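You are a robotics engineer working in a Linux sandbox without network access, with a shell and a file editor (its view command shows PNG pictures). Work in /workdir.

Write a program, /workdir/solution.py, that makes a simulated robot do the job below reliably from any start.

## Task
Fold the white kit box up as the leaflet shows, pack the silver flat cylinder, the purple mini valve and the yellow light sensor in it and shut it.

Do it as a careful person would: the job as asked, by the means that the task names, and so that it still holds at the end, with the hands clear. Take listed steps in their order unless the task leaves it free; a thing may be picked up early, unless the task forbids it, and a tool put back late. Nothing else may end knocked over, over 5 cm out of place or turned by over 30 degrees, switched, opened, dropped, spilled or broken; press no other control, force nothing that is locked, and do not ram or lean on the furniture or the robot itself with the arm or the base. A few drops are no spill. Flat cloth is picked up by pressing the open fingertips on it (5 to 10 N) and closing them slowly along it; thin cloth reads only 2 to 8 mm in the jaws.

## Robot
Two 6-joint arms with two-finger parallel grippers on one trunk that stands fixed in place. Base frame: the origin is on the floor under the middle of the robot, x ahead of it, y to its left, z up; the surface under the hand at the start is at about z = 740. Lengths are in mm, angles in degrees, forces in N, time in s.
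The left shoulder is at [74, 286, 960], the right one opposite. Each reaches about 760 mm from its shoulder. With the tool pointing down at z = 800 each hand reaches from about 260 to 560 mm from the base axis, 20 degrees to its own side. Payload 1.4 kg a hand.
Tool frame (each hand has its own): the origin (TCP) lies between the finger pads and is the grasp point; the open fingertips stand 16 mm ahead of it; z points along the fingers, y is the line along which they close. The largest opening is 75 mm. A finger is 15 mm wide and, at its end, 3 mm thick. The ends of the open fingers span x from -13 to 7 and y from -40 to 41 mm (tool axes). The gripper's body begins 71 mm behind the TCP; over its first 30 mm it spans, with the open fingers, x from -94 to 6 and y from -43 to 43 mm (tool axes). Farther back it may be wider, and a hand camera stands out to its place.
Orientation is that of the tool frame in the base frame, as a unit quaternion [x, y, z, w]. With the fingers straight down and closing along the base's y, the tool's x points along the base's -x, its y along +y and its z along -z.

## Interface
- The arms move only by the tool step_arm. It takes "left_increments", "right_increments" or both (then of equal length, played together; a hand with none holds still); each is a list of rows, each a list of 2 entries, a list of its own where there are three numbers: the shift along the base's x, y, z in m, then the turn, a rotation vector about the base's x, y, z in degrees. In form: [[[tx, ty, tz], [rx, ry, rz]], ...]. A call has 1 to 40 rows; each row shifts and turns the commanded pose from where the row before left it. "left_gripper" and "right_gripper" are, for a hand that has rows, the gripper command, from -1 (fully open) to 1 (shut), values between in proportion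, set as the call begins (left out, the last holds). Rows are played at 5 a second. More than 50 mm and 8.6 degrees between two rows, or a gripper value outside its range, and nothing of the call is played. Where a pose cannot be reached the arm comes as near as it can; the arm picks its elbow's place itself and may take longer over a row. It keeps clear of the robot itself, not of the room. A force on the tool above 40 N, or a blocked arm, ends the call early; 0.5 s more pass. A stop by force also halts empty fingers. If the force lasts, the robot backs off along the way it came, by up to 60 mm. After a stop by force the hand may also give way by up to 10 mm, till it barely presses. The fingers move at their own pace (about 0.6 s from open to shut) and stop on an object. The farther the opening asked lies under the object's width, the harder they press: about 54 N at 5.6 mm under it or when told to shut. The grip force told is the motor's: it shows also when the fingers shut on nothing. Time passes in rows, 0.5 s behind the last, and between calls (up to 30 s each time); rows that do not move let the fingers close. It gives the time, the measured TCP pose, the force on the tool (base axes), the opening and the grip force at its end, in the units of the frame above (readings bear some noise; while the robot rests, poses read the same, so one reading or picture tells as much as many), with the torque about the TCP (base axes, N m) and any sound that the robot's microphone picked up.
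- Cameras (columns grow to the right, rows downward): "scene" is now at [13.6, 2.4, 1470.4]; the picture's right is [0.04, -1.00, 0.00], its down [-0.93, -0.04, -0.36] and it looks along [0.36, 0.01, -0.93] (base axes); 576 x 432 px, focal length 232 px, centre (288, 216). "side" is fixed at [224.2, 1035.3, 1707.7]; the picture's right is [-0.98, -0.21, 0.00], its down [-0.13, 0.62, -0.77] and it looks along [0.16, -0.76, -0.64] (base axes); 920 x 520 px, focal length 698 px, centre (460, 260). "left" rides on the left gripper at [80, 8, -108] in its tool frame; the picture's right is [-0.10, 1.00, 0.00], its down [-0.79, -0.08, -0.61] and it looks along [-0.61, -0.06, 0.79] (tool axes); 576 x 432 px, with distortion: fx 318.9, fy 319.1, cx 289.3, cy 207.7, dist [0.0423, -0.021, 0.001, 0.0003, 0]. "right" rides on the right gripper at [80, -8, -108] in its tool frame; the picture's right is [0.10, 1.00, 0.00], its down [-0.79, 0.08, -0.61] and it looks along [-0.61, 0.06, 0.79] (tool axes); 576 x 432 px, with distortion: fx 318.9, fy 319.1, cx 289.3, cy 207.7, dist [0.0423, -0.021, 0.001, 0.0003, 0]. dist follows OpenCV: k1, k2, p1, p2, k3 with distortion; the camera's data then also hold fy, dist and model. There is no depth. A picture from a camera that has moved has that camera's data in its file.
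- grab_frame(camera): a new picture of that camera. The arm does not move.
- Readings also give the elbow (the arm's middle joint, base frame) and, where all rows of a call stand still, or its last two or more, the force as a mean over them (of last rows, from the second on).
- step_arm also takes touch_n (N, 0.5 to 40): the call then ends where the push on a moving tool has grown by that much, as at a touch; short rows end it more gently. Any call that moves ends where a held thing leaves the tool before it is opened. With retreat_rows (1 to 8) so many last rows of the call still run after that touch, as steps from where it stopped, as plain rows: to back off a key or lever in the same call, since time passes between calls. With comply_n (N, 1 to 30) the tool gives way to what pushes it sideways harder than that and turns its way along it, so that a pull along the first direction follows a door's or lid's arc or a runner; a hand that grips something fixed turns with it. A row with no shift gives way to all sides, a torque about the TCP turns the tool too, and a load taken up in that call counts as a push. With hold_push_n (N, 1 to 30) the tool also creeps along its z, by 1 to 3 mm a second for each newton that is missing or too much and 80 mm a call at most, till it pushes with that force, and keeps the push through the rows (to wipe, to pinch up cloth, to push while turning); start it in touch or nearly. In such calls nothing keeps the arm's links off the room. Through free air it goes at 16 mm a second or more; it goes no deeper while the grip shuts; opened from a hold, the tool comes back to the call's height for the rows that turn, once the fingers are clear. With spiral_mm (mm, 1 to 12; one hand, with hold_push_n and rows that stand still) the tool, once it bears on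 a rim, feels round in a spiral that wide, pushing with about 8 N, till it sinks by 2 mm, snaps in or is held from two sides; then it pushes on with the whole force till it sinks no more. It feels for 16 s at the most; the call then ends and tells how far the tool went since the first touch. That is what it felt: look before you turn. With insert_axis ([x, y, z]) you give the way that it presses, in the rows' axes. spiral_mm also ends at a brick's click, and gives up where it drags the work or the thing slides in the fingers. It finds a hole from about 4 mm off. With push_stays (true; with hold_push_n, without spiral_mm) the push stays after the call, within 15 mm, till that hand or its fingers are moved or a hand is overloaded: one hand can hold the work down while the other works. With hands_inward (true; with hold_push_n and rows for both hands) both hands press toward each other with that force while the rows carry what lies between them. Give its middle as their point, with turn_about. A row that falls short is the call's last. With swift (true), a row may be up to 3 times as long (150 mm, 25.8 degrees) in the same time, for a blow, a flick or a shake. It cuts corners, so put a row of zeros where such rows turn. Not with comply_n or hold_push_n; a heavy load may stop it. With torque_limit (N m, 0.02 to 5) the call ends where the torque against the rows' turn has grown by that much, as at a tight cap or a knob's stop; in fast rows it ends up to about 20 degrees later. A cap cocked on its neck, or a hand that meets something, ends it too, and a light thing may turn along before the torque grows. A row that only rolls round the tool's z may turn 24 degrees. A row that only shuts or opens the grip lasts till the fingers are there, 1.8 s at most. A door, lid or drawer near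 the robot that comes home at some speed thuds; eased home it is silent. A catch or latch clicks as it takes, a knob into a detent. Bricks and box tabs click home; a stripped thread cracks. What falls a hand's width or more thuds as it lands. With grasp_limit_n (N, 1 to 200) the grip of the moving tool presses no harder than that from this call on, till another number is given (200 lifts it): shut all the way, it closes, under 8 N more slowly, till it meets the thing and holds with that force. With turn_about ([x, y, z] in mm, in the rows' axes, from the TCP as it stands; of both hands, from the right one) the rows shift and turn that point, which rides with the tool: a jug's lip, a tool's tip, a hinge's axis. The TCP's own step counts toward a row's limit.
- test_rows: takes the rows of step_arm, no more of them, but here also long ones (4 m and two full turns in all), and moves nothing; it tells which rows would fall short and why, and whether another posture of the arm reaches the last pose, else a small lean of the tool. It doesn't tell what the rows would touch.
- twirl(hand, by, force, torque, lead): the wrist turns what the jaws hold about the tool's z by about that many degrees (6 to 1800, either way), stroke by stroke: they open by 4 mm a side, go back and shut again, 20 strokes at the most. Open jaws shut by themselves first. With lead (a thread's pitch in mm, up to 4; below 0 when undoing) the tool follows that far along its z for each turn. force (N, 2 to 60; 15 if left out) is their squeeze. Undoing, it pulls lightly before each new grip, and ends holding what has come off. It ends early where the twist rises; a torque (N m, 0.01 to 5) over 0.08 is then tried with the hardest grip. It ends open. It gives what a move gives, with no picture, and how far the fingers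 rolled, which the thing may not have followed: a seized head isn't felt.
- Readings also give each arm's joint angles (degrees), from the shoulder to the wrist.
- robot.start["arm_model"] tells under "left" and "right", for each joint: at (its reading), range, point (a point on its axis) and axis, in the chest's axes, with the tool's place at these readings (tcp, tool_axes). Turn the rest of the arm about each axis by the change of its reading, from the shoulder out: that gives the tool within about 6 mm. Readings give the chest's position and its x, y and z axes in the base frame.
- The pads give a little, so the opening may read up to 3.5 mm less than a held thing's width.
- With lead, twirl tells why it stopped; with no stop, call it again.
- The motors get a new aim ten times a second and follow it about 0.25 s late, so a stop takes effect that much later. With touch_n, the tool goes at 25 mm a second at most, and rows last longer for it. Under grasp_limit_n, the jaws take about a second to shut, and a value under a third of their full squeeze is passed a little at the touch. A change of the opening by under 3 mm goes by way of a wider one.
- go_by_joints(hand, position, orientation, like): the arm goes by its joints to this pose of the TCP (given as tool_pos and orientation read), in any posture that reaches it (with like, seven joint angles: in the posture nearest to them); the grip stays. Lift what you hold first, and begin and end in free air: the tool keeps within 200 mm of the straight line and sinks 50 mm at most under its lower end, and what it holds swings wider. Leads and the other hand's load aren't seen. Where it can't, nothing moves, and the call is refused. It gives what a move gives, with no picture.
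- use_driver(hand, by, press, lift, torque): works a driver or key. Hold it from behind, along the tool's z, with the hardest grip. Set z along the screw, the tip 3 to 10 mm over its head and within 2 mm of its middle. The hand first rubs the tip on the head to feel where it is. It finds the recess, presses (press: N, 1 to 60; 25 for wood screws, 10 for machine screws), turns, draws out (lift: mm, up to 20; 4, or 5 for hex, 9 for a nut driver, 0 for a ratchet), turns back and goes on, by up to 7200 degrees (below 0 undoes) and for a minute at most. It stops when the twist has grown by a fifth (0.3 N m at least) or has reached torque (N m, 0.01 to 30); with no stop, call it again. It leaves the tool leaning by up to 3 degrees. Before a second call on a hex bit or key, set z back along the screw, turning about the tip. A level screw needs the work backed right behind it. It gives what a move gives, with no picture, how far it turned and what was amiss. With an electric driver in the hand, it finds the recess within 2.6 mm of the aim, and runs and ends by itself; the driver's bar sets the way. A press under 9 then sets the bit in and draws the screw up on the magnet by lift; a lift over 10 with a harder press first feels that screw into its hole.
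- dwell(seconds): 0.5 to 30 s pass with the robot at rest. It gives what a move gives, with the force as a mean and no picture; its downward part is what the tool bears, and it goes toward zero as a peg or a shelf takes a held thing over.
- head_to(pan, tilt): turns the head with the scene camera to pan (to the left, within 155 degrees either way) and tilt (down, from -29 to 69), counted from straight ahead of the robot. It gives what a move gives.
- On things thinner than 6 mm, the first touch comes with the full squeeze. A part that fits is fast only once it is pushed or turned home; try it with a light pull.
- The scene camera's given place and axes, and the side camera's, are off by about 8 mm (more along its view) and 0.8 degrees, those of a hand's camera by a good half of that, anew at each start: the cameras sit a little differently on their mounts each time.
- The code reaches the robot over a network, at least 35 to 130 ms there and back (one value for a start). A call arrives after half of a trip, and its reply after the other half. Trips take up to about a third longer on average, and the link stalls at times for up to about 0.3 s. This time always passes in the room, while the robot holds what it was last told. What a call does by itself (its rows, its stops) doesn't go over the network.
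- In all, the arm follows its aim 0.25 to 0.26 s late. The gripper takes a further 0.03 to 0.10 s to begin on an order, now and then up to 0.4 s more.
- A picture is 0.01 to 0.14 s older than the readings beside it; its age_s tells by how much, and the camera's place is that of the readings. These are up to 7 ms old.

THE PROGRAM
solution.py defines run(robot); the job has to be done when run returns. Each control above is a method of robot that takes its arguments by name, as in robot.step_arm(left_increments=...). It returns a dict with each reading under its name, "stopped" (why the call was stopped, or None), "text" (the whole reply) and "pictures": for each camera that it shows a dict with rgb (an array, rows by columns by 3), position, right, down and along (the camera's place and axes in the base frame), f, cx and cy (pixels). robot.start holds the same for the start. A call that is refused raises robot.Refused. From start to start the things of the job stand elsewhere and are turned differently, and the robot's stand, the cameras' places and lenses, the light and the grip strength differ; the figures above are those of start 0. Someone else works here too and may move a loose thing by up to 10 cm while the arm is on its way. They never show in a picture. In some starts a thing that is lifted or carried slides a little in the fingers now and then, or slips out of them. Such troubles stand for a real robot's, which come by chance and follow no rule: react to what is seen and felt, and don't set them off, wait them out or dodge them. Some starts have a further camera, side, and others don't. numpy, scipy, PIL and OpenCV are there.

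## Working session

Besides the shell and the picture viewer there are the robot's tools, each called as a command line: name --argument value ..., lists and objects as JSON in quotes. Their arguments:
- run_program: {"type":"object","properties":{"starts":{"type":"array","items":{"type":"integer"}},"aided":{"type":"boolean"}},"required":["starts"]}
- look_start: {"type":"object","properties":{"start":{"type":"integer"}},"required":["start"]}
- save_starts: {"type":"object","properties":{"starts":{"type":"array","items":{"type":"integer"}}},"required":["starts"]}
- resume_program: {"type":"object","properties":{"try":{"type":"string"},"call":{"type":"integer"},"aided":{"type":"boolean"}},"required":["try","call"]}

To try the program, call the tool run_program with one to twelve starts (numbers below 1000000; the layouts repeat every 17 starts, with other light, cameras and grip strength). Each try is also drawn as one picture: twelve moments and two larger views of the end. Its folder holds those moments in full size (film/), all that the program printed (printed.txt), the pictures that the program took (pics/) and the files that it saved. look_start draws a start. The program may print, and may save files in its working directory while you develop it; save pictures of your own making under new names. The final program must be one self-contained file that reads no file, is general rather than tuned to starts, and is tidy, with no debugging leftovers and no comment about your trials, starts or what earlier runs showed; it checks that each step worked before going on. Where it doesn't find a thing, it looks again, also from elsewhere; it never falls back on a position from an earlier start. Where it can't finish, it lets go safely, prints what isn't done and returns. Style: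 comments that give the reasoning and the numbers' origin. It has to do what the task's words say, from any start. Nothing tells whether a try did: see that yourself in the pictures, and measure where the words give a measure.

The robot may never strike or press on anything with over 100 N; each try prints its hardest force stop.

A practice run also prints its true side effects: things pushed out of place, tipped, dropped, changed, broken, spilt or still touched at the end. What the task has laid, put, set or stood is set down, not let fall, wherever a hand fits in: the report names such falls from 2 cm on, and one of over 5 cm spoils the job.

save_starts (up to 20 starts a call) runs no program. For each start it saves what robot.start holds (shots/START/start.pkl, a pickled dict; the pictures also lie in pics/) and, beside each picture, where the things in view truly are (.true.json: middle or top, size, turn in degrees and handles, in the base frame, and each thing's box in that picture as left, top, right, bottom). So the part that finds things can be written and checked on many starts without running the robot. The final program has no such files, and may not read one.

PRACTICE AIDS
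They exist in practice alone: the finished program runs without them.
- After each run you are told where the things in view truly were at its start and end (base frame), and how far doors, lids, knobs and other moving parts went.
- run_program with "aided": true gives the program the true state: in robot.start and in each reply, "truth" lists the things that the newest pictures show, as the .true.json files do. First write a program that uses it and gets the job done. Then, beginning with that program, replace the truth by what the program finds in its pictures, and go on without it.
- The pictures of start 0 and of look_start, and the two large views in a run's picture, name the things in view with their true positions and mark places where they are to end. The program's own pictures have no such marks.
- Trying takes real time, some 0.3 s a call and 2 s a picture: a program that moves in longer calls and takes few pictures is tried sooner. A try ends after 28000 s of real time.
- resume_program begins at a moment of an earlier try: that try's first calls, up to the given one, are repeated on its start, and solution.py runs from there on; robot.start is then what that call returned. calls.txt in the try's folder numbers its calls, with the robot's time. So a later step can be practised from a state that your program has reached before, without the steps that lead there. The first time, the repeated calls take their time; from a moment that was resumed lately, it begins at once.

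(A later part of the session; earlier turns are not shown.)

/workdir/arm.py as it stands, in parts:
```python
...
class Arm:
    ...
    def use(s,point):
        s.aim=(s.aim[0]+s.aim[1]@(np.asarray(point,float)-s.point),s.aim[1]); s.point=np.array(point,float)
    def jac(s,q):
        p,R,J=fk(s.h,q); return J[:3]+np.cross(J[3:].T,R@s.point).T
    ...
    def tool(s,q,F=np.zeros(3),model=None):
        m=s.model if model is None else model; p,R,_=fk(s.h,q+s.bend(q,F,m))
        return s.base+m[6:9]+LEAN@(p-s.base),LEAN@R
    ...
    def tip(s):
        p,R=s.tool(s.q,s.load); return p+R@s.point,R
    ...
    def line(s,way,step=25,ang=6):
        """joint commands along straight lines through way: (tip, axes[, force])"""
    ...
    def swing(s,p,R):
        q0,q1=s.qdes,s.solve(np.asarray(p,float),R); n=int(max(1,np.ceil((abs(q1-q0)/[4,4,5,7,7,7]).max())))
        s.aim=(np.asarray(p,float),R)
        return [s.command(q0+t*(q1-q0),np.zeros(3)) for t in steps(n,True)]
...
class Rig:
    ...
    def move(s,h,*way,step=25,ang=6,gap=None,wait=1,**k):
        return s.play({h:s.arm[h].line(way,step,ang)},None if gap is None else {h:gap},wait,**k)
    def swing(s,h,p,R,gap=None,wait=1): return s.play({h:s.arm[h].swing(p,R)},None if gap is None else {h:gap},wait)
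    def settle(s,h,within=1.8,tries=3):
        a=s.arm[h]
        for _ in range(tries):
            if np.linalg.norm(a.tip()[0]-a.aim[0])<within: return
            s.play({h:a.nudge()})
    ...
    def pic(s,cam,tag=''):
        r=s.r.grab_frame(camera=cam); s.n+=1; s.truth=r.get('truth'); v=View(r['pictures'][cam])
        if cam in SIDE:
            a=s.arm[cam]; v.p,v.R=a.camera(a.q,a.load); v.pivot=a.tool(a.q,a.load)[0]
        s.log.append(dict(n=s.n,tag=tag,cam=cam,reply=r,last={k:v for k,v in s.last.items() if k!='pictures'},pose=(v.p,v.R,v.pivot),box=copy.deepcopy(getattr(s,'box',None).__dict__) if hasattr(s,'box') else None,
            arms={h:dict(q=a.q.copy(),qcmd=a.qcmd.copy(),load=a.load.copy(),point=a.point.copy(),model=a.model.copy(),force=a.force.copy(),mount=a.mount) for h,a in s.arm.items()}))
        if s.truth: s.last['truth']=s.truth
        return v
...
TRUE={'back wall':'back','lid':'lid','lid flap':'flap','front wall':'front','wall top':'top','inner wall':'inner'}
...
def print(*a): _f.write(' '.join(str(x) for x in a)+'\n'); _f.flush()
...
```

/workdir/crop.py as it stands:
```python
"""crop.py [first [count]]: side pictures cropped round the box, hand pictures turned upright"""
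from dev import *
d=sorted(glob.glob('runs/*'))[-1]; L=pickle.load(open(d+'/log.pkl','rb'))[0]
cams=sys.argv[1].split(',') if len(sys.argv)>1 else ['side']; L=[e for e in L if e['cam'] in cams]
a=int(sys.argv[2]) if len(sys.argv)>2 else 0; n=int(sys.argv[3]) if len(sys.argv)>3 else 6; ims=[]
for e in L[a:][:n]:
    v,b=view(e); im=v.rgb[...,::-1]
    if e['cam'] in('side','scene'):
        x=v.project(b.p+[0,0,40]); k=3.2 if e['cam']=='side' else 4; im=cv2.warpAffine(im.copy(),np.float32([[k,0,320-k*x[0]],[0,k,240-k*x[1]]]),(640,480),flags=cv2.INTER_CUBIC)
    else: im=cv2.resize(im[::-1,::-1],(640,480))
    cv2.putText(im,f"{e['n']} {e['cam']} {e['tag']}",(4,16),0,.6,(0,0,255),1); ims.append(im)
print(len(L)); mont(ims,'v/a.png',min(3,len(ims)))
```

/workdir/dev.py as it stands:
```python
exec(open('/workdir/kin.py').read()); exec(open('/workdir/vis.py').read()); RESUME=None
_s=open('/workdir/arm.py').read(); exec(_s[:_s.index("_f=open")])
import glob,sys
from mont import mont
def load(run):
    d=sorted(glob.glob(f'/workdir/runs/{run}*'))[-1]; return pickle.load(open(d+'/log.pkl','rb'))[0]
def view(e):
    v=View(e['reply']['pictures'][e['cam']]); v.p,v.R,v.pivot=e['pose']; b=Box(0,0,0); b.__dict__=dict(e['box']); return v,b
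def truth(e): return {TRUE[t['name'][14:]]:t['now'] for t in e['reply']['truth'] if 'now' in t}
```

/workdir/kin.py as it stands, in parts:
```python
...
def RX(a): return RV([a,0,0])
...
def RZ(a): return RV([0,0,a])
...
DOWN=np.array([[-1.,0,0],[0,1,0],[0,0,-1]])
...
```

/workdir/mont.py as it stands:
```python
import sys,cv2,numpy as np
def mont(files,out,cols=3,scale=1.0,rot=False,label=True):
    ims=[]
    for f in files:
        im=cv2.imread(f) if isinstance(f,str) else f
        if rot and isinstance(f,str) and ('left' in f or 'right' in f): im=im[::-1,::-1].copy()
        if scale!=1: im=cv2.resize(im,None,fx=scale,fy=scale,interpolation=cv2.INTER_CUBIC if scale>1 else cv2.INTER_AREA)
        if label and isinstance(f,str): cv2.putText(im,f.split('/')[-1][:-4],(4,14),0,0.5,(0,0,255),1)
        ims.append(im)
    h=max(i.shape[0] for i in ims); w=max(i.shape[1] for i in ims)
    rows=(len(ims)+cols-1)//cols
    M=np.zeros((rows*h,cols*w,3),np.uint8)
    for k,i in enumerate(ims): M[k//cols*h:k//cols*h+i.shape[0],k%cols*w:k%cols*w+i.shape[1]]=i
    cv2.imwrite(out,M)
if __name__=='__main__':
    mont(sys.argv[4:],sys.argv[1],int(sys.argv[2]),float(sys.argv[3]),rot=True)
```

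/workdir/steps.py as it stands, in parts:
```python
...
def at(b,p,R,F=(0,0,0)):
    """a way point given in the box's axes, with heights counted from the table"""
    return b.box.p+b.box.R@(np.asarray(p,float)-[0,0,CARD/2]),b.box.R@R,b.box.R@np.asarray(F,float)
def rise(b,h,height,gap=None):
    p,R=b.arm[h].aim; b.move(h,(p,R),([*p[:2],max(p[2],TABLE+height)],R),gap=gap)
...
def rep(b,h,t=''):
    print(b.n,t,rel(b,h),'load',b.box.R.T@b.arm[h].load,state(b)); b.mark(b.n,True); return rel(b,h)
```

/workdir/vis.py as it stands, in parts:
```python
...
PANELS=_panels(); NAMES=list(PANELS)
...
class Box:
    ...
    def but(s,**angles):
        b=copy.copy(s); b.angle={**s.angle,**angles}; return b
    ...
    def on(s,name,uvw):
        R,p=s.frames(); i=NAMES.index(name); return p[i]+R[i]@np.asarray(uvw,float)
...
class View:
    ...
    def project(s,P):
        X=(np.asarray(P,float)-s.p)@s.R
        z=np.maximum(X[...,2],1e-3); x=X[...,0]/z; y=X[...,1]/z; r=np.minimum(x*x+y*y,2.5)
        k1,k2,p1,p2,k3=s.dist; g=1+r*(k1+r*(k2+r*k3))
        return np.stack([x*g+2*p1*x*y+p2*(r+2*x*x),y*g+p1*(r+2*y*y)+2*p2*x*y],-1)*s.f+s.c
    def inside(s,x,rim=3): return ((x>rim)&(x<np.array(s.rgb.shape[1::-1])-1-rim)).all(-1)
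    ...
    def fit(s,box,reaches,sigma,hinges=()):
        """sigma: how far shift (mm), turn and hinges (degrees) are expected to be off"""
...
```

View /workdir/v/a.png

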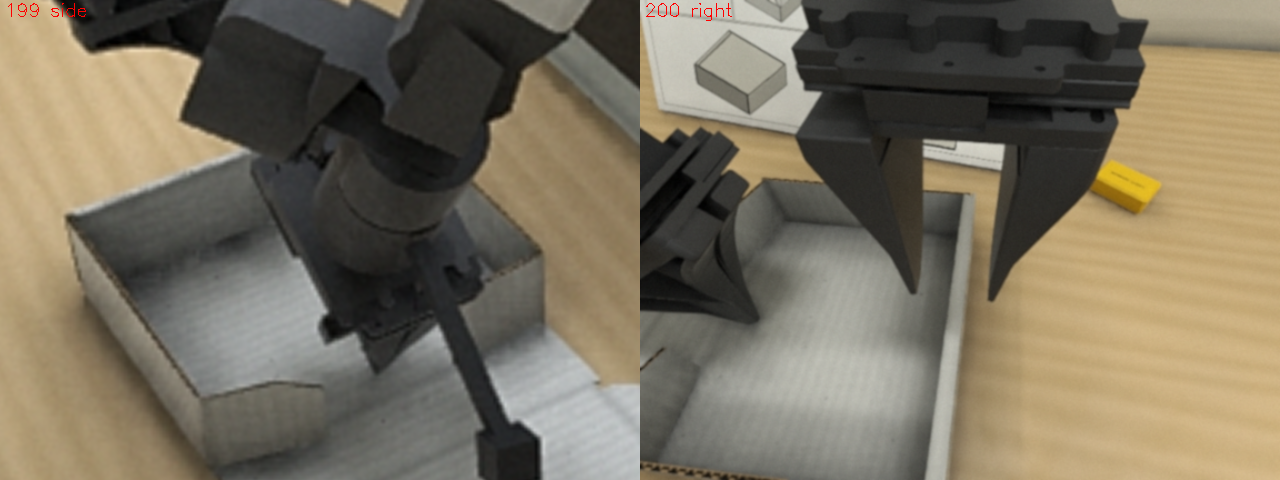

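```bash
cd /workdir && cat > e.py <<'E'
def main(b):
    h='right'; U=np.array([-10,0,0]); print(b.last['text']); print(list(b.last))
    def peek():
        b.swing('right',*at(b,[0,-190,130],RX(30)@DOWN)[:2]); b.swing('left',*at(b,[0,-30,40],tool(-90,10))[:2],gap=60); b.pic('left'); b.swing('left',*at(b,[0,60,100],tool(-90,34))[:2])
    rise(b,'left',80); peek()
    b.arm[h].use([1,0,TIP])
    for u in (-40,45):
        b.swing(h,*at(b,[u,-78,80],tool(90,0))[:2],gap=0); b.move(h,at(b,[u,-78,60],tool(90,0))); b.settle(h); rep(b,h,'over')
        for f in (8,18): b.move(h,at(b,[u,-78,51],tool(90,0),[0,0,-f]),step=4); rep(b,h,'press')
        rise(b,h,100); rep(b,h,'up')
    peek()
E
./mk 039 198
```

```text
runs/039_start9
```

resume_program --try "039_start9" --call 198 --aided true

```text
start 9: the program ran to its end; ended at 529 s after 8 calls; force stops 0; side effects: none; picture: runs/040_start9/film.png
truly, at the start (base frame, mm): white kit box middle [349.0, -75.0, 741.0], turned 2.0 degrees; silver flat cylinder middle [301.0, 320.0, 749.0], turned -109.0 degrees; white kit box inside top [349.0, -74.0, 743.0], turned 2.0 degrees; purple mini valve middle [376.0, -560.0, 749.0], turned -61.0 degrees; yellow light sensor middle [538.0, -286.0, 749.0], turned 55.0 degrees; white kit box inner wall middle [354.0, -235.0, 741.0], turned to 0.0 degrees (shut 90.0, open 0.0); white kit box left back ear middle [230.0, 26.0, 741.0], turned to 0.0 degrees (shut 90.0, open 0.0); white kit box wall top middle [353.0, -209.0, 741.0], turned to -0.0 degrees (shut 90.0, open 0.0); white kit box front wall middle [352.0, -181.0, 741.0], turned to -0.0 degrees (shut 90.0, open 0.0); white kit box back wall middle [346.0, 30.0, 741.0], turned to -0.0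 degrees (shut 90.0, open 0.0); white kit box left lid wing middle [237.0, 131.0, 741.0], turned to 0.0 degrees (shut 90.0, open 0.0); white kit box left side middle [233.0, -79.0, 741.0], turned to 0.0 degrees (shut 90.0, open 0.0); white kit box left front ear middle [237.0, -186.0, 741.0], turned to -0.0 degrees (shut 90.0, open 0.0); white kit box lid middle [343.0, 131.0, 741.0], turned to 0.0 degrees (shut 90.0, open 0.0); white kit box right front ear middle [468.0, -179.0, 741.0], turned to -0.0 degrees (shut 90.0, open 0.0); white kit box right back ear middle [461.0, 33.0, 741.0], turned to 0.0 degrees (shut 90.0, open 0.0)
truly, at the end (base frame, mm): white kit box middle [369.0, -82.0, 741.0], turned 2.0 degrees; silver flat cylinder middle [301.0, 320.0, 749.0], turned -109.0 degrees; white kit box inside top [369.0, -80.0, 743.0], turned 2.0 degrees; purple mini valve middle [376.0, -560.0, 749.0], turned -61.0 degrees; yellow light sensor middle [538.0, -286.0, 749.0], turned 55.0 degrees; white kit box wall top middle [372.0, -161.0, 791.0], turned to 69.8 degrees (shut 90.0, open 0.0); white kit box left front ear middle [310.0, -163.0, 766.0], turned to 89.6 degrees (shut 90.0, open 0.0); white kit box inner wall middle [372.0, -157.0, 768.0], turned to 108.1 degrees (shut 90.0, open 0.0); white kit box front wall middle [372.0, -164.0, 766.0], turned to 89.7 degrees (shut 90.0, open 0.0); white kit box left back ear middle [302.0, -4.0, 766.0], turned to 85.9 degrees (shut 90.0, open 0.0); white kit box left side middle [278.0, -85.0, 766.0], turned to 89.7 degrees (shut 90.0, open 0.0); white kit box right back ear middle [432.0, 5.0, 766.0], turned to 74.3 degrees (shut 90.0, open 0.0); white kit box back wall middle [366.0, 24.0, 742.0], turned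 to 0.2 degrees (shut 90.0, open 0.0); white kit box right front ear middle [435.0, -158.0, 766.0], turned to 89.6 degrees (shut 90.0, open 0.0); white kit box right side middle [461.0, -79.0, 766.0], turned to 89.1 degrees (shut 90.0, open 0.0); white kit box lid middle [363.0, 124.0, 742.0], turned to -0.3 degrees (shut 90.0, open 0.0)
truly, parts that move: white kit box inner wall turns from 90 (shut) to 0 (open) degrees: 0 at the start, 0 to 109.7 on the way, 108.1 at the end; white kit box left back ear turns from 90 (shut) to 0 (open) degrees: 0 at the start, 0 to 85.9 on the way, 85.9 at the end; white kit box wall top turns from 90 (shut) to 0 (open) degrees: -0 at the start, -0 to 98 on the way, 69.8 at the end; white kit box front wall turns from 90 (shut) to 0 (open) degrees: -0 at the start, -0 to 90.2 on the way, 89.7 at the end; white kit box back wall turns from 90 (shut) to 0 (open) degrees: -0 at the start, -0 to 0.3 on the way, 0.2 at the end; white kit box left lid wing turns from 90 (shut) to 0 (open) degrees: 0 at the start, 0 to 0 on the way, 0 at the end; white kit box left side turns from 90 (shut) to 0 (open) degrees: 0 at the start, 0 to 90.3 on the way, 89.7 at the end; white kit box left front ear turns from 90 (shut) to 0 (open) degrees: -0 at the start, -0 to 89.8 on the way, 89.6 at the end
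```

```bash
cd /workdir && ./lg; python3 crop.py left
```

```text
time: 508.3
left_tool_pos: [366.1, -1, 744.3]
left_orientation: [0.693, 0.674, -0.196, 0.166]
left_ft_force: [-2.3, 1.8, 30.5]
left_torque: [-0.39, -0.29, -0.1]
left_finger_gap: 0.0
left_grasp_force: 21.3
left_joint angles: [39.4, 42.7, 0, 104.4, 15.2, 65.7, -48.4]
left_elbow: [213.9, 174, 1154.2]
right_tool_pos: [356.7, -163.4, 854.9]
right_orientation: [-0.017, 1, -0.012, -0.013]
right_ft_force: [0.6, 1.1, -4]
right_torque: [0.05, -0.02, -0.05]
right_finger_gap: 30.5
right_grasp_force: 0.0
right_joint angles: [22.3, 28, 0, 99, 54.9, 90.6, 20.5]
right_elbow: [193, -244.9, 1193]
right joints allow a turn about the tool's z of: [100, -140]
chest position: [-0.3, 0.1, 960.1]
chest axes: [[1, 0, 0.0004], [0, 1, -0.0001], [-0.0004, 0.0001, 1]]
head pan, tilt: [-10.8, 62.4]
['stopped', 'text', 'time', 'left_tool_pos', 'left_orientation', 'left_ft_force', 'left_torque', 'left_finger_gap', 'left_grasp_force', 'left_joint angles', 'left_elbow', 'right_tool_pos', 'right_orientation', 'right_ft_force', 'right_torque', 'right_finger_gap', 'right_grasp_force', 'right_joint angles', 'right_elbow', "right joints allow a turn about the tool's z of", 'chest position', 'chest axes', 'head pan, tilt', 'truth', 'pictures', 'arm_model']
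STOP ['right hand out of reach, approached as far as the arm can: row 1 (row 1: the arm would meet the other arm; short by 22.0 mm and 2.0 degrees)']
END Stop()

1
```

View /workdir/v/a.png

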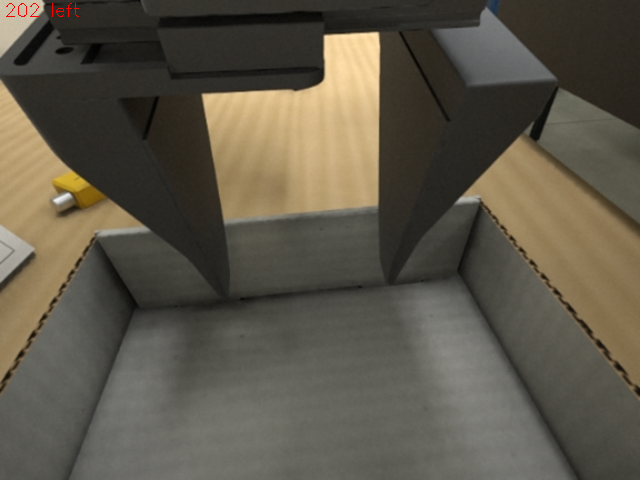

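```bash
cd /workdir && python3 - <<'E'
import cv2,glob,numpy as np
f=sorted(glob.glob('runs/040*/pics/*left.png'))[0]; im=cv2.imread(f)[::-1,::-1]
a=cv2.resize(im[225:295,110:430],None,fx=4,fy=4,interpolation=cv2.INTER_CUBIC); a=np.clip(a*1.8,0,255).astype('uint8')
fs=sorted(glob.glob('runs/026*/pics/*right.png')); print(len(fs))
from dev import *
L=load('026'); out=[a]
for e in L:
    v,b=view(e); x=v.project(b.on('base',[45,-77,1.5])); d=np.linalg.norm(v.p-b.on('base',[45,-77,1.5]))
    if v.inside(x,30): print(e['n'],e['cam'],x,d,b.R.T@(v.p-b.p))
cv2.imwrite('v/a.png',a)
E
cat > e.py <<'E'
def main(b):
    h='right'; U=np.array([-10,0,0])
    def peek():
        b.swing('right',*at(b,[0,-190,130],RX(30)@DOWN)[:2]); b.swing('left',*at(b,[0,-30,40],tool(-90,10))[:2],gap=0); b.pic('left'); rise(b,'left',100); b.swing('left',*at(b,[0,160,100],tool(-90,34))[:2])
    rise(b,'left',80); b.swing('left',*at(b,[0,160,100],tool(-90,34))[:2])
    b.arm[h].use([1,0,TIP])
    for u in (-40,45):
        b.swing(h,*at(b,[u,-78,80],tool(90,0))[:2],gap=0); b.move(h,at(b,[u,-78,60],tool(90,0))); b.settle(h); rep(b,h,'over')
        for f in (8,18): b.move(h,at(b,[u,-78,51],tool(90,0),[0,0,-f]),step=4); rep(b,h,'press')
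        rise(b,h,100); rep(b,h,'up')
    peek()
E
./mk 039 198
```

```text
10
3 right [232.8 122.6] 347.0059722277631 [-111.1 -138.8  305.2]
5 right [309.1  61.2] 239.4733311178174 [  63.3 -210.6  199.4]
9 right [286.9 205.1] 308.2146757329507 [-146.1 -256.2  163.8]
11 right [307.2  84.6] 234.13796778179957 [ -24.4 -220.1  173.3]
13 right [150.6 230.7] 279.19580064307456 [-135.7  -49.4  212.5]
17 right [267.5 228.9] 259.55382596814775 [ -92.2 -148.6  209.9]
20 left [191.  255.3] 494.42479520866016 [-94.5 288.1 304.3]
22 left [304.6 249.2] 466.25038154130897 [ 77.  345.7 195.7]
24 left [424.4 240.8] 478.8878524777038 [-96.  339.9 190.4]
26 left [153.7 139.3] 528.1538993633859 [-139.2  391.6  161.1]
28 left [66.3 64.3] 456.9771270636574 [-18.3 345.2 164.5]
30 left [145.3 203.8] 369.7323276875744 [-132.2  180.9  198.5]
32 left [349.1 204.1] 360.7259489217529 [ -6.9 220.  199.6]
34 left [ 91.2 376.3] 426.78766810250045 [-87.4 281.  192.3]
39 right [490.9 303.6] 260.0750532805552 [-124.7 -222.8  134.1]
44 side [322.8 291.4] 1093.880519213941 [321.8 734.9 680.3]runs/039_start9
```

View /workdir/v/a.png

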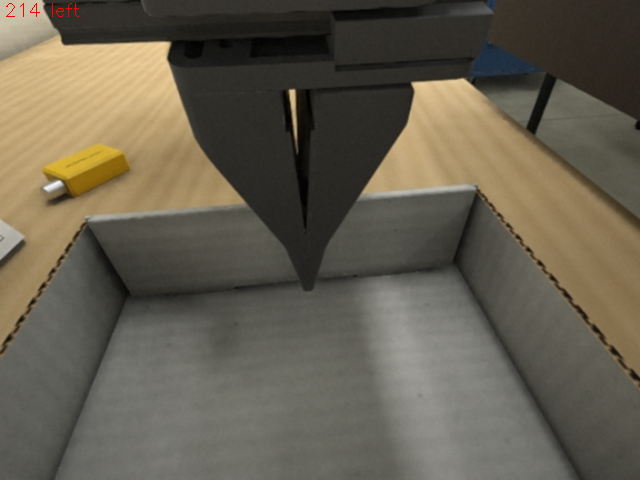

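resume_program --try "039_start9" --call 198 --aided true

```text
start 9: the program ran to its end; ended at 544 s after 17 calls; force stops 0; side effects: none; picture: runs/041_start9/film.png
truly, at the start (base frame, mm): white kit box middle [349.0, -75.0, 741.0], turned 2.0 degrees; silver flat cylinder middle [301.0, 320.0, 749.0], turned -109.0 degrees; white kit box inside top [349.0, -74.0, 743.0], turned 2.0 degrees; purple mini valve middle [376.0, -560.0, 749.0], turned -61.0 degrees; yellow light sensor middle [538.0, -286.0, 749.0], turned 55.0 degrees; white kit box inner wall middle [354.0, -235.0, 741.0], turned to 0.0 degrees (shut 90.0, open 0.0); white kit box left back ear middle [230.0, 26.0, 741.0], turned to 0.0 degrees (shut 90.0, open 0.0); white kit box wall top middle [353.0, -209.0, 741.0], turned to -0.0 degrees (shut 90.0, open 0.0); white kit box front wall middle [352.0, -181.0, 741.0], turned to -0.0 degrees (shut 90.0, open 0.0); white kit box back wall middle [346.0, 30.0, 741.0], turned to -0.0 degrees (shut 90.0, open 0.0); white kit box left lid wing middle [237.0, 131.0, 741.0], turned to 0.0 degrees (shut 90.0, open 0.0); white kit box left side middle [233.0, -79.0, 741.0], turned to 0.0 degrees (shut 90.0, open 0.0); white kit box left front ear middle [237.0, -186.0, 741.0], turned to -0.0 degrees (shut 90.0, open 0.0); white kit box lid middle [343.0, 131.0, 741.0], turned to 0.0 degrees (shut 90.0, open 0.0); white kit box right front ear middle [468.0, -179.0, 741.0], turned to -0.0 degrees (shut 90.0, open 0.0); white kit box right back ear middle [461.0, 33.0, 741.0], turned to 0.0 degrees (shut 90.0, open 0.0)
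truly, at the end (base frame, mm): white kit box middle [369.0, -82.0, 742.0], turned 2.0 degrees; silver flat cylinder middle [301.0, 320.0, 749.0], turned -109.0 degrees; white kit box inside top [369.0, -81.0, 743.0], turned 2.0 degrees; purple mini valve middle [376.0, -560.0, 749.0], turned -61.0 degrees; yellow light sensor middle [538.0, -286.0, 749.0], turned 55.0 degrees; white kit box wall top middle [372.0, -161.0, 791.0], turned to 70.3 degrees (shut 90.0, open 0.0); white kit box inner wall middle [372.0, -157.0, 768.0], turned to 107.1 degrees (shut 90.0, open 0.0); white kit box front wall middle [372.0, -164.0, 766.0], turned to 89.6 degrees (shut 90.0, open 0.0); white kit box left front ear middle [310.0, -163.0, 766.0], turned to 89.6 degrees (shut 90.0, open 0.0); white kit box left side middle [278.0, -85.0, 766.0], turned to 89.6 degrees (shut 90.0, open 0.0); white kit box right front ear middle [435.0, -159.0, 766.0], turned to 89.6 degrees (shut 90.0, open 0.0); white kit box right side middle [461.0, -79.0, 766.0], turned to 89.0 degrees (shut 90.0, open 0.0); white kit box left back ear middle [302.0, -4.0, 766.0], turned to 85.9 degrees (shut 90.0, open 0.0); white kit box right back ear middle [432.0, 5.0, 766.0], turned to 74.3 degrees (shut 90.0, open 0.0); white kit box back wall middle [366.0, 23.0, 742.0], turned to -0.1 degrees (shut 90.0, open 0.0); white kit box lid middle [363.0, 124.0, 741.0], turned to 0.1 degrees (shut 90.0, open 0.0)
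truly, parts that move: white kit box inner wall turns from 90 (shut) to 0 (open) degrees: 0 at the start, 0 to 108.3 on the way, 107.1 at the end; white kit box left back ear turns from 90 (shut) to 0 (open) degrees: 0 at the start, 0 to 85.9 on the way, 85.9 at the end; white kit box wall top turns from 90 (shut) to 0 (open) degrees: -0 at the start, -0 to 70.6 on the way, 70.3 at the end; white kit box front wall turns from 90 (shut) to 0 (open) degrees: -0 at the start, -0 to 89.7 on the way, 89.6 at the end; white kit box back wall turns from 90 (shut) to 0 (open) degrees: -0 at the start, -0.2 to 0.3 on the way, -0.1 at the end; white kit box left lid wing turns from 90 (shut) to 0 (open) degrees: 0 at the start, 0 to 1 on the way, 1 at the end; white kit box left side turns from 90 (shut) to 0 (open) degrees: 0 at the start, 0 to 89.7 on the way, 89.6 at the end; white kit box left front ear turns from 90 (shut) to 0 (open) degrees: -0 at the start, -0 to 89.6 on the way, 89.6 at the end
```

```bash
cd /workdir && ./lg; python3 crop.py left
```

```text
203 over [-41 -78 59] F[0 0 1] box [369, -82, 741] 2.0 bear+=74 bear-=86 fear+=90 fear-=90 front=90 inner=108 side-=90 top=70 wing-=1
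204 press [-43 -79 53] F[0 0 -10] box [369, -82, 742] 2.0 
205 press [-43 -79 53] F[0 0 -24] inner=107
206 up [-40 -79 99] F[0 0 2] inner=108
208 over [45 -78 59] F[0 0 0] side+=89
209 press [43 -78 53] F[1 -1 -11] inner=107
210 press [44 -79 53] F[0 0 -22] top=71
211 up [45 -80 98] F[0 0 0] top=70
END AssertionError(('unreachable', 'left', array([380.1, -113.6, 829.6]), None))

1
```

```bash
cd /workdir && python3 - <<'E'
from dev import *
L=load('026'); ims=[]
for e in L:
    if e['n'] not in (11,13): continue
    v,b=view(e); b=v.fit(b,(30,20,14,10,6,4,3),[20,20,20,5,5,5]); print(b.hits,b.total)
    S=5; uu,vv=np.meshgrid(np.arange(15,150,1/S),np.arange(-195,-55,1/S)); P=b.p+np.stack([uu,vv,0*uu+1.5],-1)@b.R.T
    x=v.project(P).astype('float32'); im=cv2.remap(v.rgb[...,::-1],x[...,0],x[...,1],cv2.INTER_CUBIC)
    for w in(-81.5,-129.5,-136.4,-184.5,-187.5,-74.9,-79.4,-78.3,-140.5): cv2.line(im,(0,int((w+195)*S)),(25,int((w+195)*S)),(0,0,255),1)
    ims.append(im)
cv2.imwrite('v/a.png',np.hstack(ims))
import json
rows={}
for f in glob.glob('shots/*/pics/*scene*.true.json'):
    T=json.load(open(f)); T=T if isinstance(T,list) else T.get('things',T); t={x['name']:x for x in T}; B=t['white kit box']; R=RZ(B['yaw'])
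    for k,x in t.items():
        if k.startswith('white kit box'): rows.setdefault(k,[]).append(np.r_[R.T@(np.array(x.get('centre',x.get('top')))-B['centre']),x.get('size',[0,0,0])[:3] if len(x.get('size',[0,0,0]))>2 else [*x['size'],0]])
for k,r in rows.items(): print(k,len(r),np.round(np.mean(r,0),2).tolist())
E
```

```text
255 267
239 365
white kit box 17 [0.0, 0.0, 0.0, 183.0, 163.0, 3.0]
white kit box inside 17 [-0.05, 1.67, 2.0, 156.0, 126.0, 0.0]
white kit box left side 16 [-115.73, -0.13, 0.0, 0.0, 0.0, 0.0]
white kit box left back ear 14 [-115.43, 105.26, 0.0, 0.0, 0.0, 0.0]
white kit box left front ear 16 [-115.55, -107.55, 0.0, 0.0, 0.0, 0.0]
white kit box left lid wing 13 [-105.23, 209.42, 0.0, 0.0, 0.0, 0.0]
white kit box back wall 16 [0.1, 105.7, 0.0, 0.0, 0.0, 0.0]
white kit box front wall 13 [-0.11, -105.85, 0.0, 0.0, 0.0, 0.0]
white kit box wall top 15 [-0.11, -133.31, 0.0, 0.0, 0.0, 0.0]
white kit box inner wall 15 [-0.02, -160.14, 0.0, 0.0, 0.0, 0.0]
white kit box lid 16 [0.22, 206.1, 0.0, 0.0, 0.0, 0.0]
white kit box right side 11 [115.74, -0.14, 0.0, 0.0, 0.0, 0.0]
white kit box right back ear 13 [115.62, 105.25, 0.0, 0.0, 0.0, 0.0]
white kit box lid flap 10 [0.06, 302.35, 0.0, 0.0, 0.0, 0.0]
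white kit box right lid wing 12 [105.33, 209.28, 0.0, 0.0, 0.0, 0.0]
white kit box right front ear 7 [115.67, -107.39, 0.0, 0.0, 0.0, 0.0]
```

View /workdir/v/a.png

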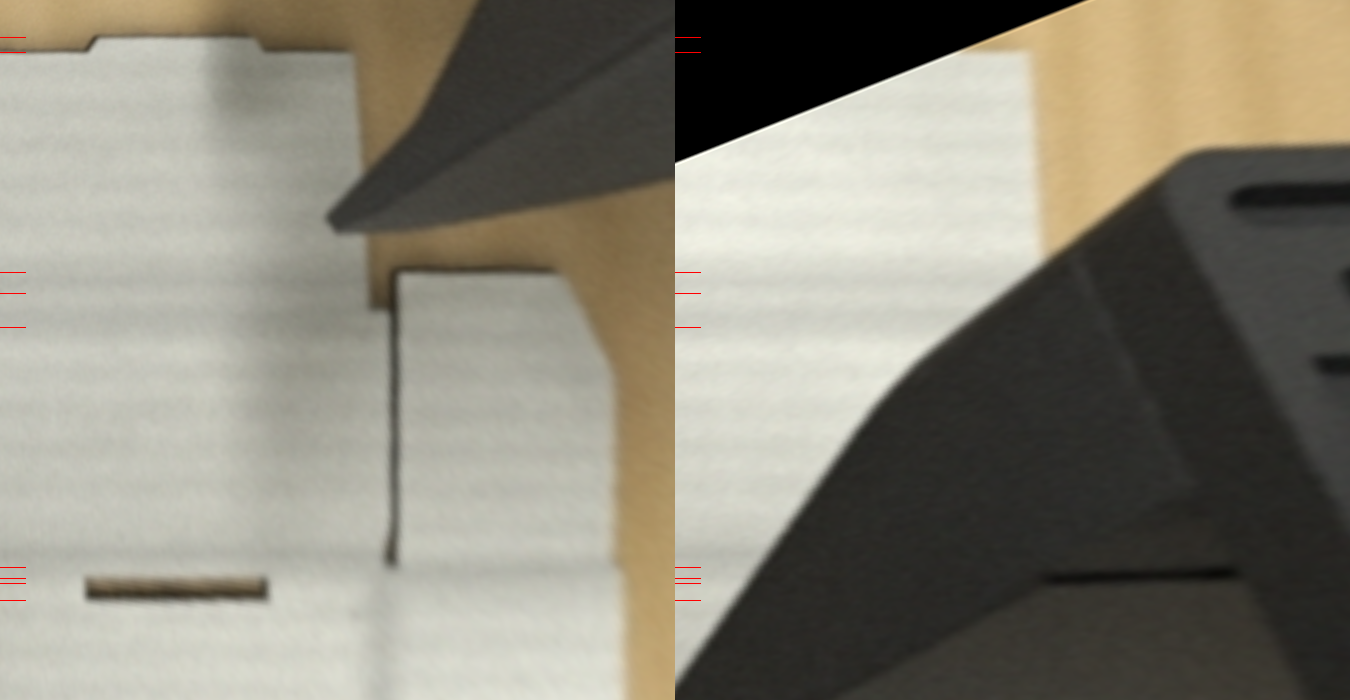

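```bash
cd /workdir && python3 - <<'E'
from dev import *
import vis
S=[]
for d in sorted(glob.glob('runs/0[2-4]*')):
    try: L=pickle.load(open(d+'/log.pkl','rb'))[0]
    except Exception: continue
    for e in L:
        T=e['reply'].get('truth') if isinstance(e,dict) else None
        if not T: continue
        t={x['name']:x for x in T}
        if 'white kit box' not in t or t['white kit box'].get('tilt'): continue
        S.append((t['white kit box'],{TRUE[k[14:]]:x for k,x in t.items() if 'now' in x}))
print(len(S)); print(S[-1][0],S[-1][1]['top'])
for n in NAMES[1:]:
    P=np.float32(PANELS[n][1]); m=cv2.moments(P); print(n,round(m['m10']/m['m00'],2),round(m['m01']/m['m00'],2))
names=['front','top','inner','side+','fear+','bear+','side-','fear-','bear-']
C0={'front':(0,-105.85),'top':(0,-133.3),'inner':(0,-160.14),'side':(115.74,0),'fear':(115.6,-107.5),'bear':(115.6,105.25)}
seen=set(); D=[]
for B,t in S:
    key=tuple(round(t[n]['now']) if n in t else None for n in names)+tuple(B['centre'])
    if key not in seen: seen.add(key); D.append((B,t))
print(len(D))
def f(z):
    for n,h in zip(['front','top','inner'],z[:3]): PANELS[n]=(*PANELS[n][:2],(0,h),PANELS[n][3])
    for s,k in((1,'+'),(-1,'-')):
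        for n,h in(('side',(s*z[3],0)),('fear',(0,z[4])),('bear',(0,z[5]))): PANELS[n+k]=(*PANELS[n+k][:2],h,PANELS[n+k][3])
    out=[]
    for B,t in D:
        b=Box(*B['centre'][:2],B['yaw']).but(**{k:x['now'] for k,x in t.items()}); r=[]
        for n in names:
            if n in t and (PANELS[n][0] in t or PANELS[n][0]=='base'):
                c=C0[n.rstrip('+-')]; r.append(b.on(n,[c[0]*(-1 if n[-1]=='-' else 1),c[1],0])-t[n]['centre'])
        r=np.array(r+[np.zeros(3)]); r[:,:2]-=r[:,:2].mean(0); out.append(r.ravel())
    return np.hstack(out)
r=least_squares(f,[-81.5,-129.5,-136.4,91.5,-78.3,78.3],loss='soft_l1',f_scale=.5); print(np.round(r.x,2).tolist(),r.fun.std(),np.sqrt(np.diag(np.linalg.inv(r.jac.T@r.jac)))*.4)
E
```

```text
Traceback (most recent call last):
  File "<stdin>", line 2, in <module>
  File "/workdir/vis.py", line 34, in <module>
    _E=_edges(); _E=np.vstack([np.c_[_E,np.full(len(_E),s)] for s in(1,-1)])
  File "/workdir/vis.py", line 27, in _edges
    loop=np.array(loop,float)
         ^^
NameError: name 'np' is not defined. Did you mean: 'n'?
```

```bash
cd /workdir && cat > hingefit.py <<'E'
from dev import *
S=[]
for d in sorted(glob.glob('runs/0[2-9]*')):
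    try: L=pickle.load(open(d+'/log.pkl','rb'))[0]
    except Exception: continue
    for e in L:
        T=e.get('reply',{}).get('truth') if isinstance(e,dict) else None
        if not T: continue
        t={x['name']:x for x in T}
        if 'white kit box' not in t or t['white kit box'].get('tilt'): continue
        S.append((t['white kit box'],{TRUE[k[14:]]:x for k,x in t.items() if 'now' in x}))
print(len(S)); print(S[-1][0],S[-1][1].get('top'))
for n in NAMES[1:]:
    P=np.float32(PANELS[n][1]); m=cv2.moments(P); print(n,round(m['m10']/m['m00'],2),round(m['m01']/m['m00'],2),end='; ')
names=['front','top','inner','side+','fear+','bear+','side-','fear-','bear-']
C0={'front':(0,-105.85),'top':(0,-133.3),'inner':(0,-160.14),'side':(115.74,0),'fear':(115.6,-107.5),'bear':(115.6,105.25)}
seen=set(); D=[]
for B,t in S:
    key=tuple(round(t[n]['now']) if n in t else None for n in names)+tuple(B['centre'])
    if key not in seen: seen.add(key); D.append((B,t))
print(len(D))
def f(z):
    for n,h in zip(['front','top','inner'],z[:3]): PANELS[n]=(*PANELS[n][:2],(0,h),PANELS[n][3])
    for s,k in((1,'+'),(-1,'-')):
        for n,h in(('side',(s*z[3],0)),('fear',(0,z[4])),('bear',(0,z[5]))): PANELS[n+k]=(*PANELS[n+k][:2],h,PANELS[n+k][3])
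    out=[]
    for B,t in D:
        b=Box(*B['centre'][:2],B['yaw']).but(**{k:x['now'] for k,x in t.items()}); r=[]
        for n in names:
            if n in t and (PANELS[n][0] in t or PANELS[n][0]=='base') and (n!='inner' or 'front' in t):
                c=C0[n.rstrip('+-')]; r.append(b.on(n,[c[0]*(-1 if n[-1]=='-' else 1),c[1],0])-t[n]['centre'])
        r=np.array(r+[np.zeros(3)]); r[:,:2]-=r[:,:2].mean(0); out.append(r.ravel())
    return np.hstack(out)
r=least_squares(f,[-81.5,-129.5,-136.4,91.5,-78.3,78.3],loss='soft_l1',f_scale=.5); print(np.round(r.x,2).tolist(),r.fun.std(),np.round(np.sqrt(np.diag(np.linalg.inv(r.jac.T@r.jac)))*.4,2).tolist())
E
python3 hingefit.py
```

```text
305
{'name': 'white kit box', 'centre': [369.0, -82.0, 742.0], 'size': [183.0, 163.0, 3.0], 'yaw': 2.0, 'tilt': 0, 'foot_top_z': [740.0, 743.0]} {'name': 'white kit box wall top', 'centre': [372.0, -161.0, 791.0], 'moves': 'turns', 'axis': [-1.0, -0.03, 0.0], 'pivot': [372.0, -164.0, 789.0], 'now': 70.3, 'shut_open': [90.0, 0.0]}
back 0.0 105.5; lid 0.0 206.05; flap 0.0 301.8; front 0.0 -105.5; top 0.0 -132.95; inner 0.0 -160.97; side+ 115.75 0.0; fear+ 115.79 -108.45; bear+ 115.67 104.42; wing+ 105.57 207.98; side- -115.75 0.0; fear- -115.79 -108.45; bear- -115.67 104.42; wing- -105.57 207.98; 86
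[-81.47, -129.63, -136.21, 91.5, -78.08, 78.2] 0.38373374888370115 [0.12, 0.16, 0.2, 0.03, 0.08, 0.1]
```

```bash
cd /workdir && cat > e.py <<'E'
def main(b):
    h='right'; U=np.array([-10,0,0]); b.arm[h].use([1,0,TIP])
    for lim,f in((12,12),(25,25)):
        b.move(h,at(b,U+[0,-80,24],DOWN),gap=20); b.settle(h); rep(b,h,'up')
        b.move(h,at(b,U+[0,-80,24],DOWN),gap=0,wait=7,grasp_limit_n=lim); rep(b,h,f'pinch {b.arm[h].gap}')
        b.move(h,at(b,U+[0,-80,14],DOWN,[0,0,-f]),step=4); rep(b,h,f'down {b.arm[h].gap}')
        b.move(h,(*b.arm[h].tip(),)); b.move(h,b.arm[h].aim,gap=20,wait=3); rep(b,h,'open')
    rise(b,h,100); rep(b,h,'up')
E
./mk 039 197
```

```text
runs/039_start9
```

resume_program --try "039_start9" --call 197 --aided true

```text
start 9: the program ran to its end; ended at 528 s after 12 calls; force stops 0; side effects: kit box is still touched; picture: runs/042_start9/film.png
truly, at the start (base frame, mm): white kit box middle [349.0, -75.0, 741.0], turned 2.0 degrees; silver flat cylinder middle [301.0, 320.0, 749.0], turned -109.0 degrees; white kit box inside top [349.0, -74.0, 743.0], turned 2.0 degrees; purple mini valve middle [376.0, -560.0, 749.0], turned -61.0 degrees; yellow light sensor middle [538.0, -286.0, 749.0], turned 55.0 degrees; white kit box inner wall middle [354.0, -235.0, 741.0], turned to 0.0 degrees (shut 90.0, open 0.0); white kit box left back ear middle [230.0, 26.0, 741.0], turned to 0.0 degrees (shut 90.0, open 0.0); white kit box wall top middle [353.0, -209.0, 741.0], turned to -0.0 degrees (shut 90.0, open 0.0); white kit box front wall middle [352.0, -181.0, 741.0], turned to -0.0 degrees (shut 90.0, open 0.0); white kit box back wall middle [346.0, 30.0, 741.0], turned to -0.0 degrees (shut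 90.0, open 0.0); white kit box left lid wing middle [237.0, 131.0, 741.0], turned to 0.0 degrees (shut 90.0, open 0.0); white kit box left side middle [233.0, -79.0, 741.0], turned to 0.0 degrees (shut 90.0, open 0.0); white kit box left front ear middle [237.0, -186.0, 741.0], turned to -0.0 degrees (shut 90.0, open 0.0); white kit box lid middle [343.0, 131.0, 741.0], turned to 0.0 degrees (shut 90.0, open 0.0); white kit box right front ear middle [468.0, -179.0, 741.0], turned to -0.0 degrees (shut 90.0, open 0.0); white kit box right back ear middle [461.0, 33.0, 741.0], turned to 0.0 degrees (shut 90.0, open 0.0)
truly, at the end (base frame, mm): white kit box middle [370.0, -82.0, 741.0], turned 2.0 degrees; silver flat cylinder middle [301.0, 320.0, 749.0], turned -109.0 degrees; white kit box inside top [369.0, -81.0, 743.0], turned 2.0 degrees; purple mini valve middle [376.0, -560.0, 749.0], turned -61.0 degrees; yellow light sensor middle [538.0, -286.0, 749.0], turned 55.0 degrees; white kit box back wall middle [366.0, 23.0, 742.0], turned to 0.4 degrees (shut 90.0, open 0.0); white kit box left back ear middle [302.0, -4.0, 766.0], turned to 85.8 degrees (shut 90.0, open 0.0); white kit box wall top middle [372.0, -161.0, 790.0], turned to 81.4 degrees (shut 90.0, open 0.0); white kit box right back ear middle [433.0, 5.0, 766.0], turned to 74.3 degrees (shut 90.0, open 0.0); white kit box inner wall middle [372.0, -157.0, 767.0], turned to 97.7 degrees (shut 90.0, open 0.0); white kit box front wall middle [372.0, -164.0, 766.0], turned to 89.5 degrees (shut 90.0, open 0.0); white kit box left front ear middle [310.0, -163.0, 766.0], turned to 89.6 degrees (shut 90.0, open 0.0); white kit box left side middle [278.0, -85.0, 766.0], turned to 89.6 degrees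 (shut 90.0, open 0.0); white kit box right side middle [461.0, -79.0, 766.0], turned to 88.9 degrees (shut 90.0, open 0.0); white kit box right front ear middle [435.0, -159.0, 766.0], turned to 89.6 degrees (shut 90.0, open 0.0); white kit box lid middle [363.0, 124.0, 742.0], turned to -0.4 degrees (shut 90.0, open 0.0)
truly, parts that move: white kit box inner wall turns from 90 (shut) to 0 (open) degrees: 0 at the start, 0 to 109.7 on the way, 97.7 at the end; white kit box left back ear turns from 90 (shut) to 0 (open) degrees: 0 at the start, 0 to 85.9 on the way, 85.8 at the end; white kit box wall top turns from 90 (shut) to 0 (open) degrees: -0 at the start, -0 to 98 on the way, 81.4 at the end; white kit box front wall turns from 90 (shut) to 0 (open) degrees: -0 at the start, -0 to 90.2 on the way, 89.5 at the end; white kit box back wall turns from 90 (shut) to 0 (open) degrees: -0 at the start, -0 to 0.4 on the way, 0.4 at the end; white kit box left lid wing turns from 90 (shut) to 0 (open) degrees: 0 at the start, 0 to 0 on the way, 0 at the end; white kit box left side turns from 90 (shut) to 0 (open) degrees: 0 at the start, 0 to 90.3 on the way, 89.6 at the end; white kit box left front ear turns from 90 (shut) to 0 (open) degrees: -0 at the start, -0 to 89.8 on the way, 89.6 at the end
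```

```bash
cd /workdir && ./lg
```

```text
198 up [-11 -80 23] F[0 0 0] box [369, -82, 741] 2.0 bear+=74 bear-=86 fear+=90 fear-=90 front=90 inner=108 side+=89 side-=90 top=70
199 pinch 10 [-11 -80 23] F[1 0 3] box [369, -82, 742] 2.0 inner=109 top=69
 note ['heard: click, click']
200 down 10 [-11 -80 19] F[0 0 -17] box [369, -82, 741] 2.0 inner=98 top=82
202 open [-10 -80 19] F[0 0 5] 
204 up [-11 -81 23] F[1 0 2] 
205 pinch 9 [-11 -80 23] F[1 0 2] inner=99
206 down 9 [-15 -81 19] F[0 0 -30] 
208 open [-11 -80 25] F[0 1 -2] box [370, -82, 741] 2.0 inner=98 top=81
209 up [-15 -82 99] F[0 0 0] 
```

```bash
cd /workdir
ls v; ls runs/00[2-9]*/pics | head -40
```

```text
a.png
b.png
c.png
caps.npy
errs.pkl
meetS.pkl
obs.pkl
scenes0.png
scenes1.png
scenes2.png
side0.png
z.pkl
runs/002_start0/pics:
000_left.json
000_left.png
000_right.json
000_right.png
000_scene.json
000_scene.png
000_side.json
000_side.png
003_scene.json
003_scene.png
005_right.json
005_right.png
007_right.json
007_right.png
010_right.json
010_right.png
012_right.json
012_right.png
014_right.json
014_right.png
016_right.json
016_right.png
020_right.json
020_right.png
022_right.json
022_right.png
024_right.json
024_right.png

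runs/003_start0/pics:
000_left.json
000_left.png
000_right.json
000_right.png
000_scene.json
000_scene.png
000_side.json
000_side.png
005_left.json
```

```bash
cd /workdir && python3 - <<'E'
import cv2,glob,numpy as np
from mont import mont
fs=sorted(glob.glob('runs/002*/pics/0*right.png'))[1:]; ims=[]
for f in fs:
    im=cv2.imread(f)[::-1,::-1].copy(); im=cv2.resize(im,(400,300)); cv2.putText(im,f[-13:],(4,16),0,.6,(0,0,255),1); ims.append(im)
mont(ims,'v/a.png',3)
E
```

```text
(no output)
```

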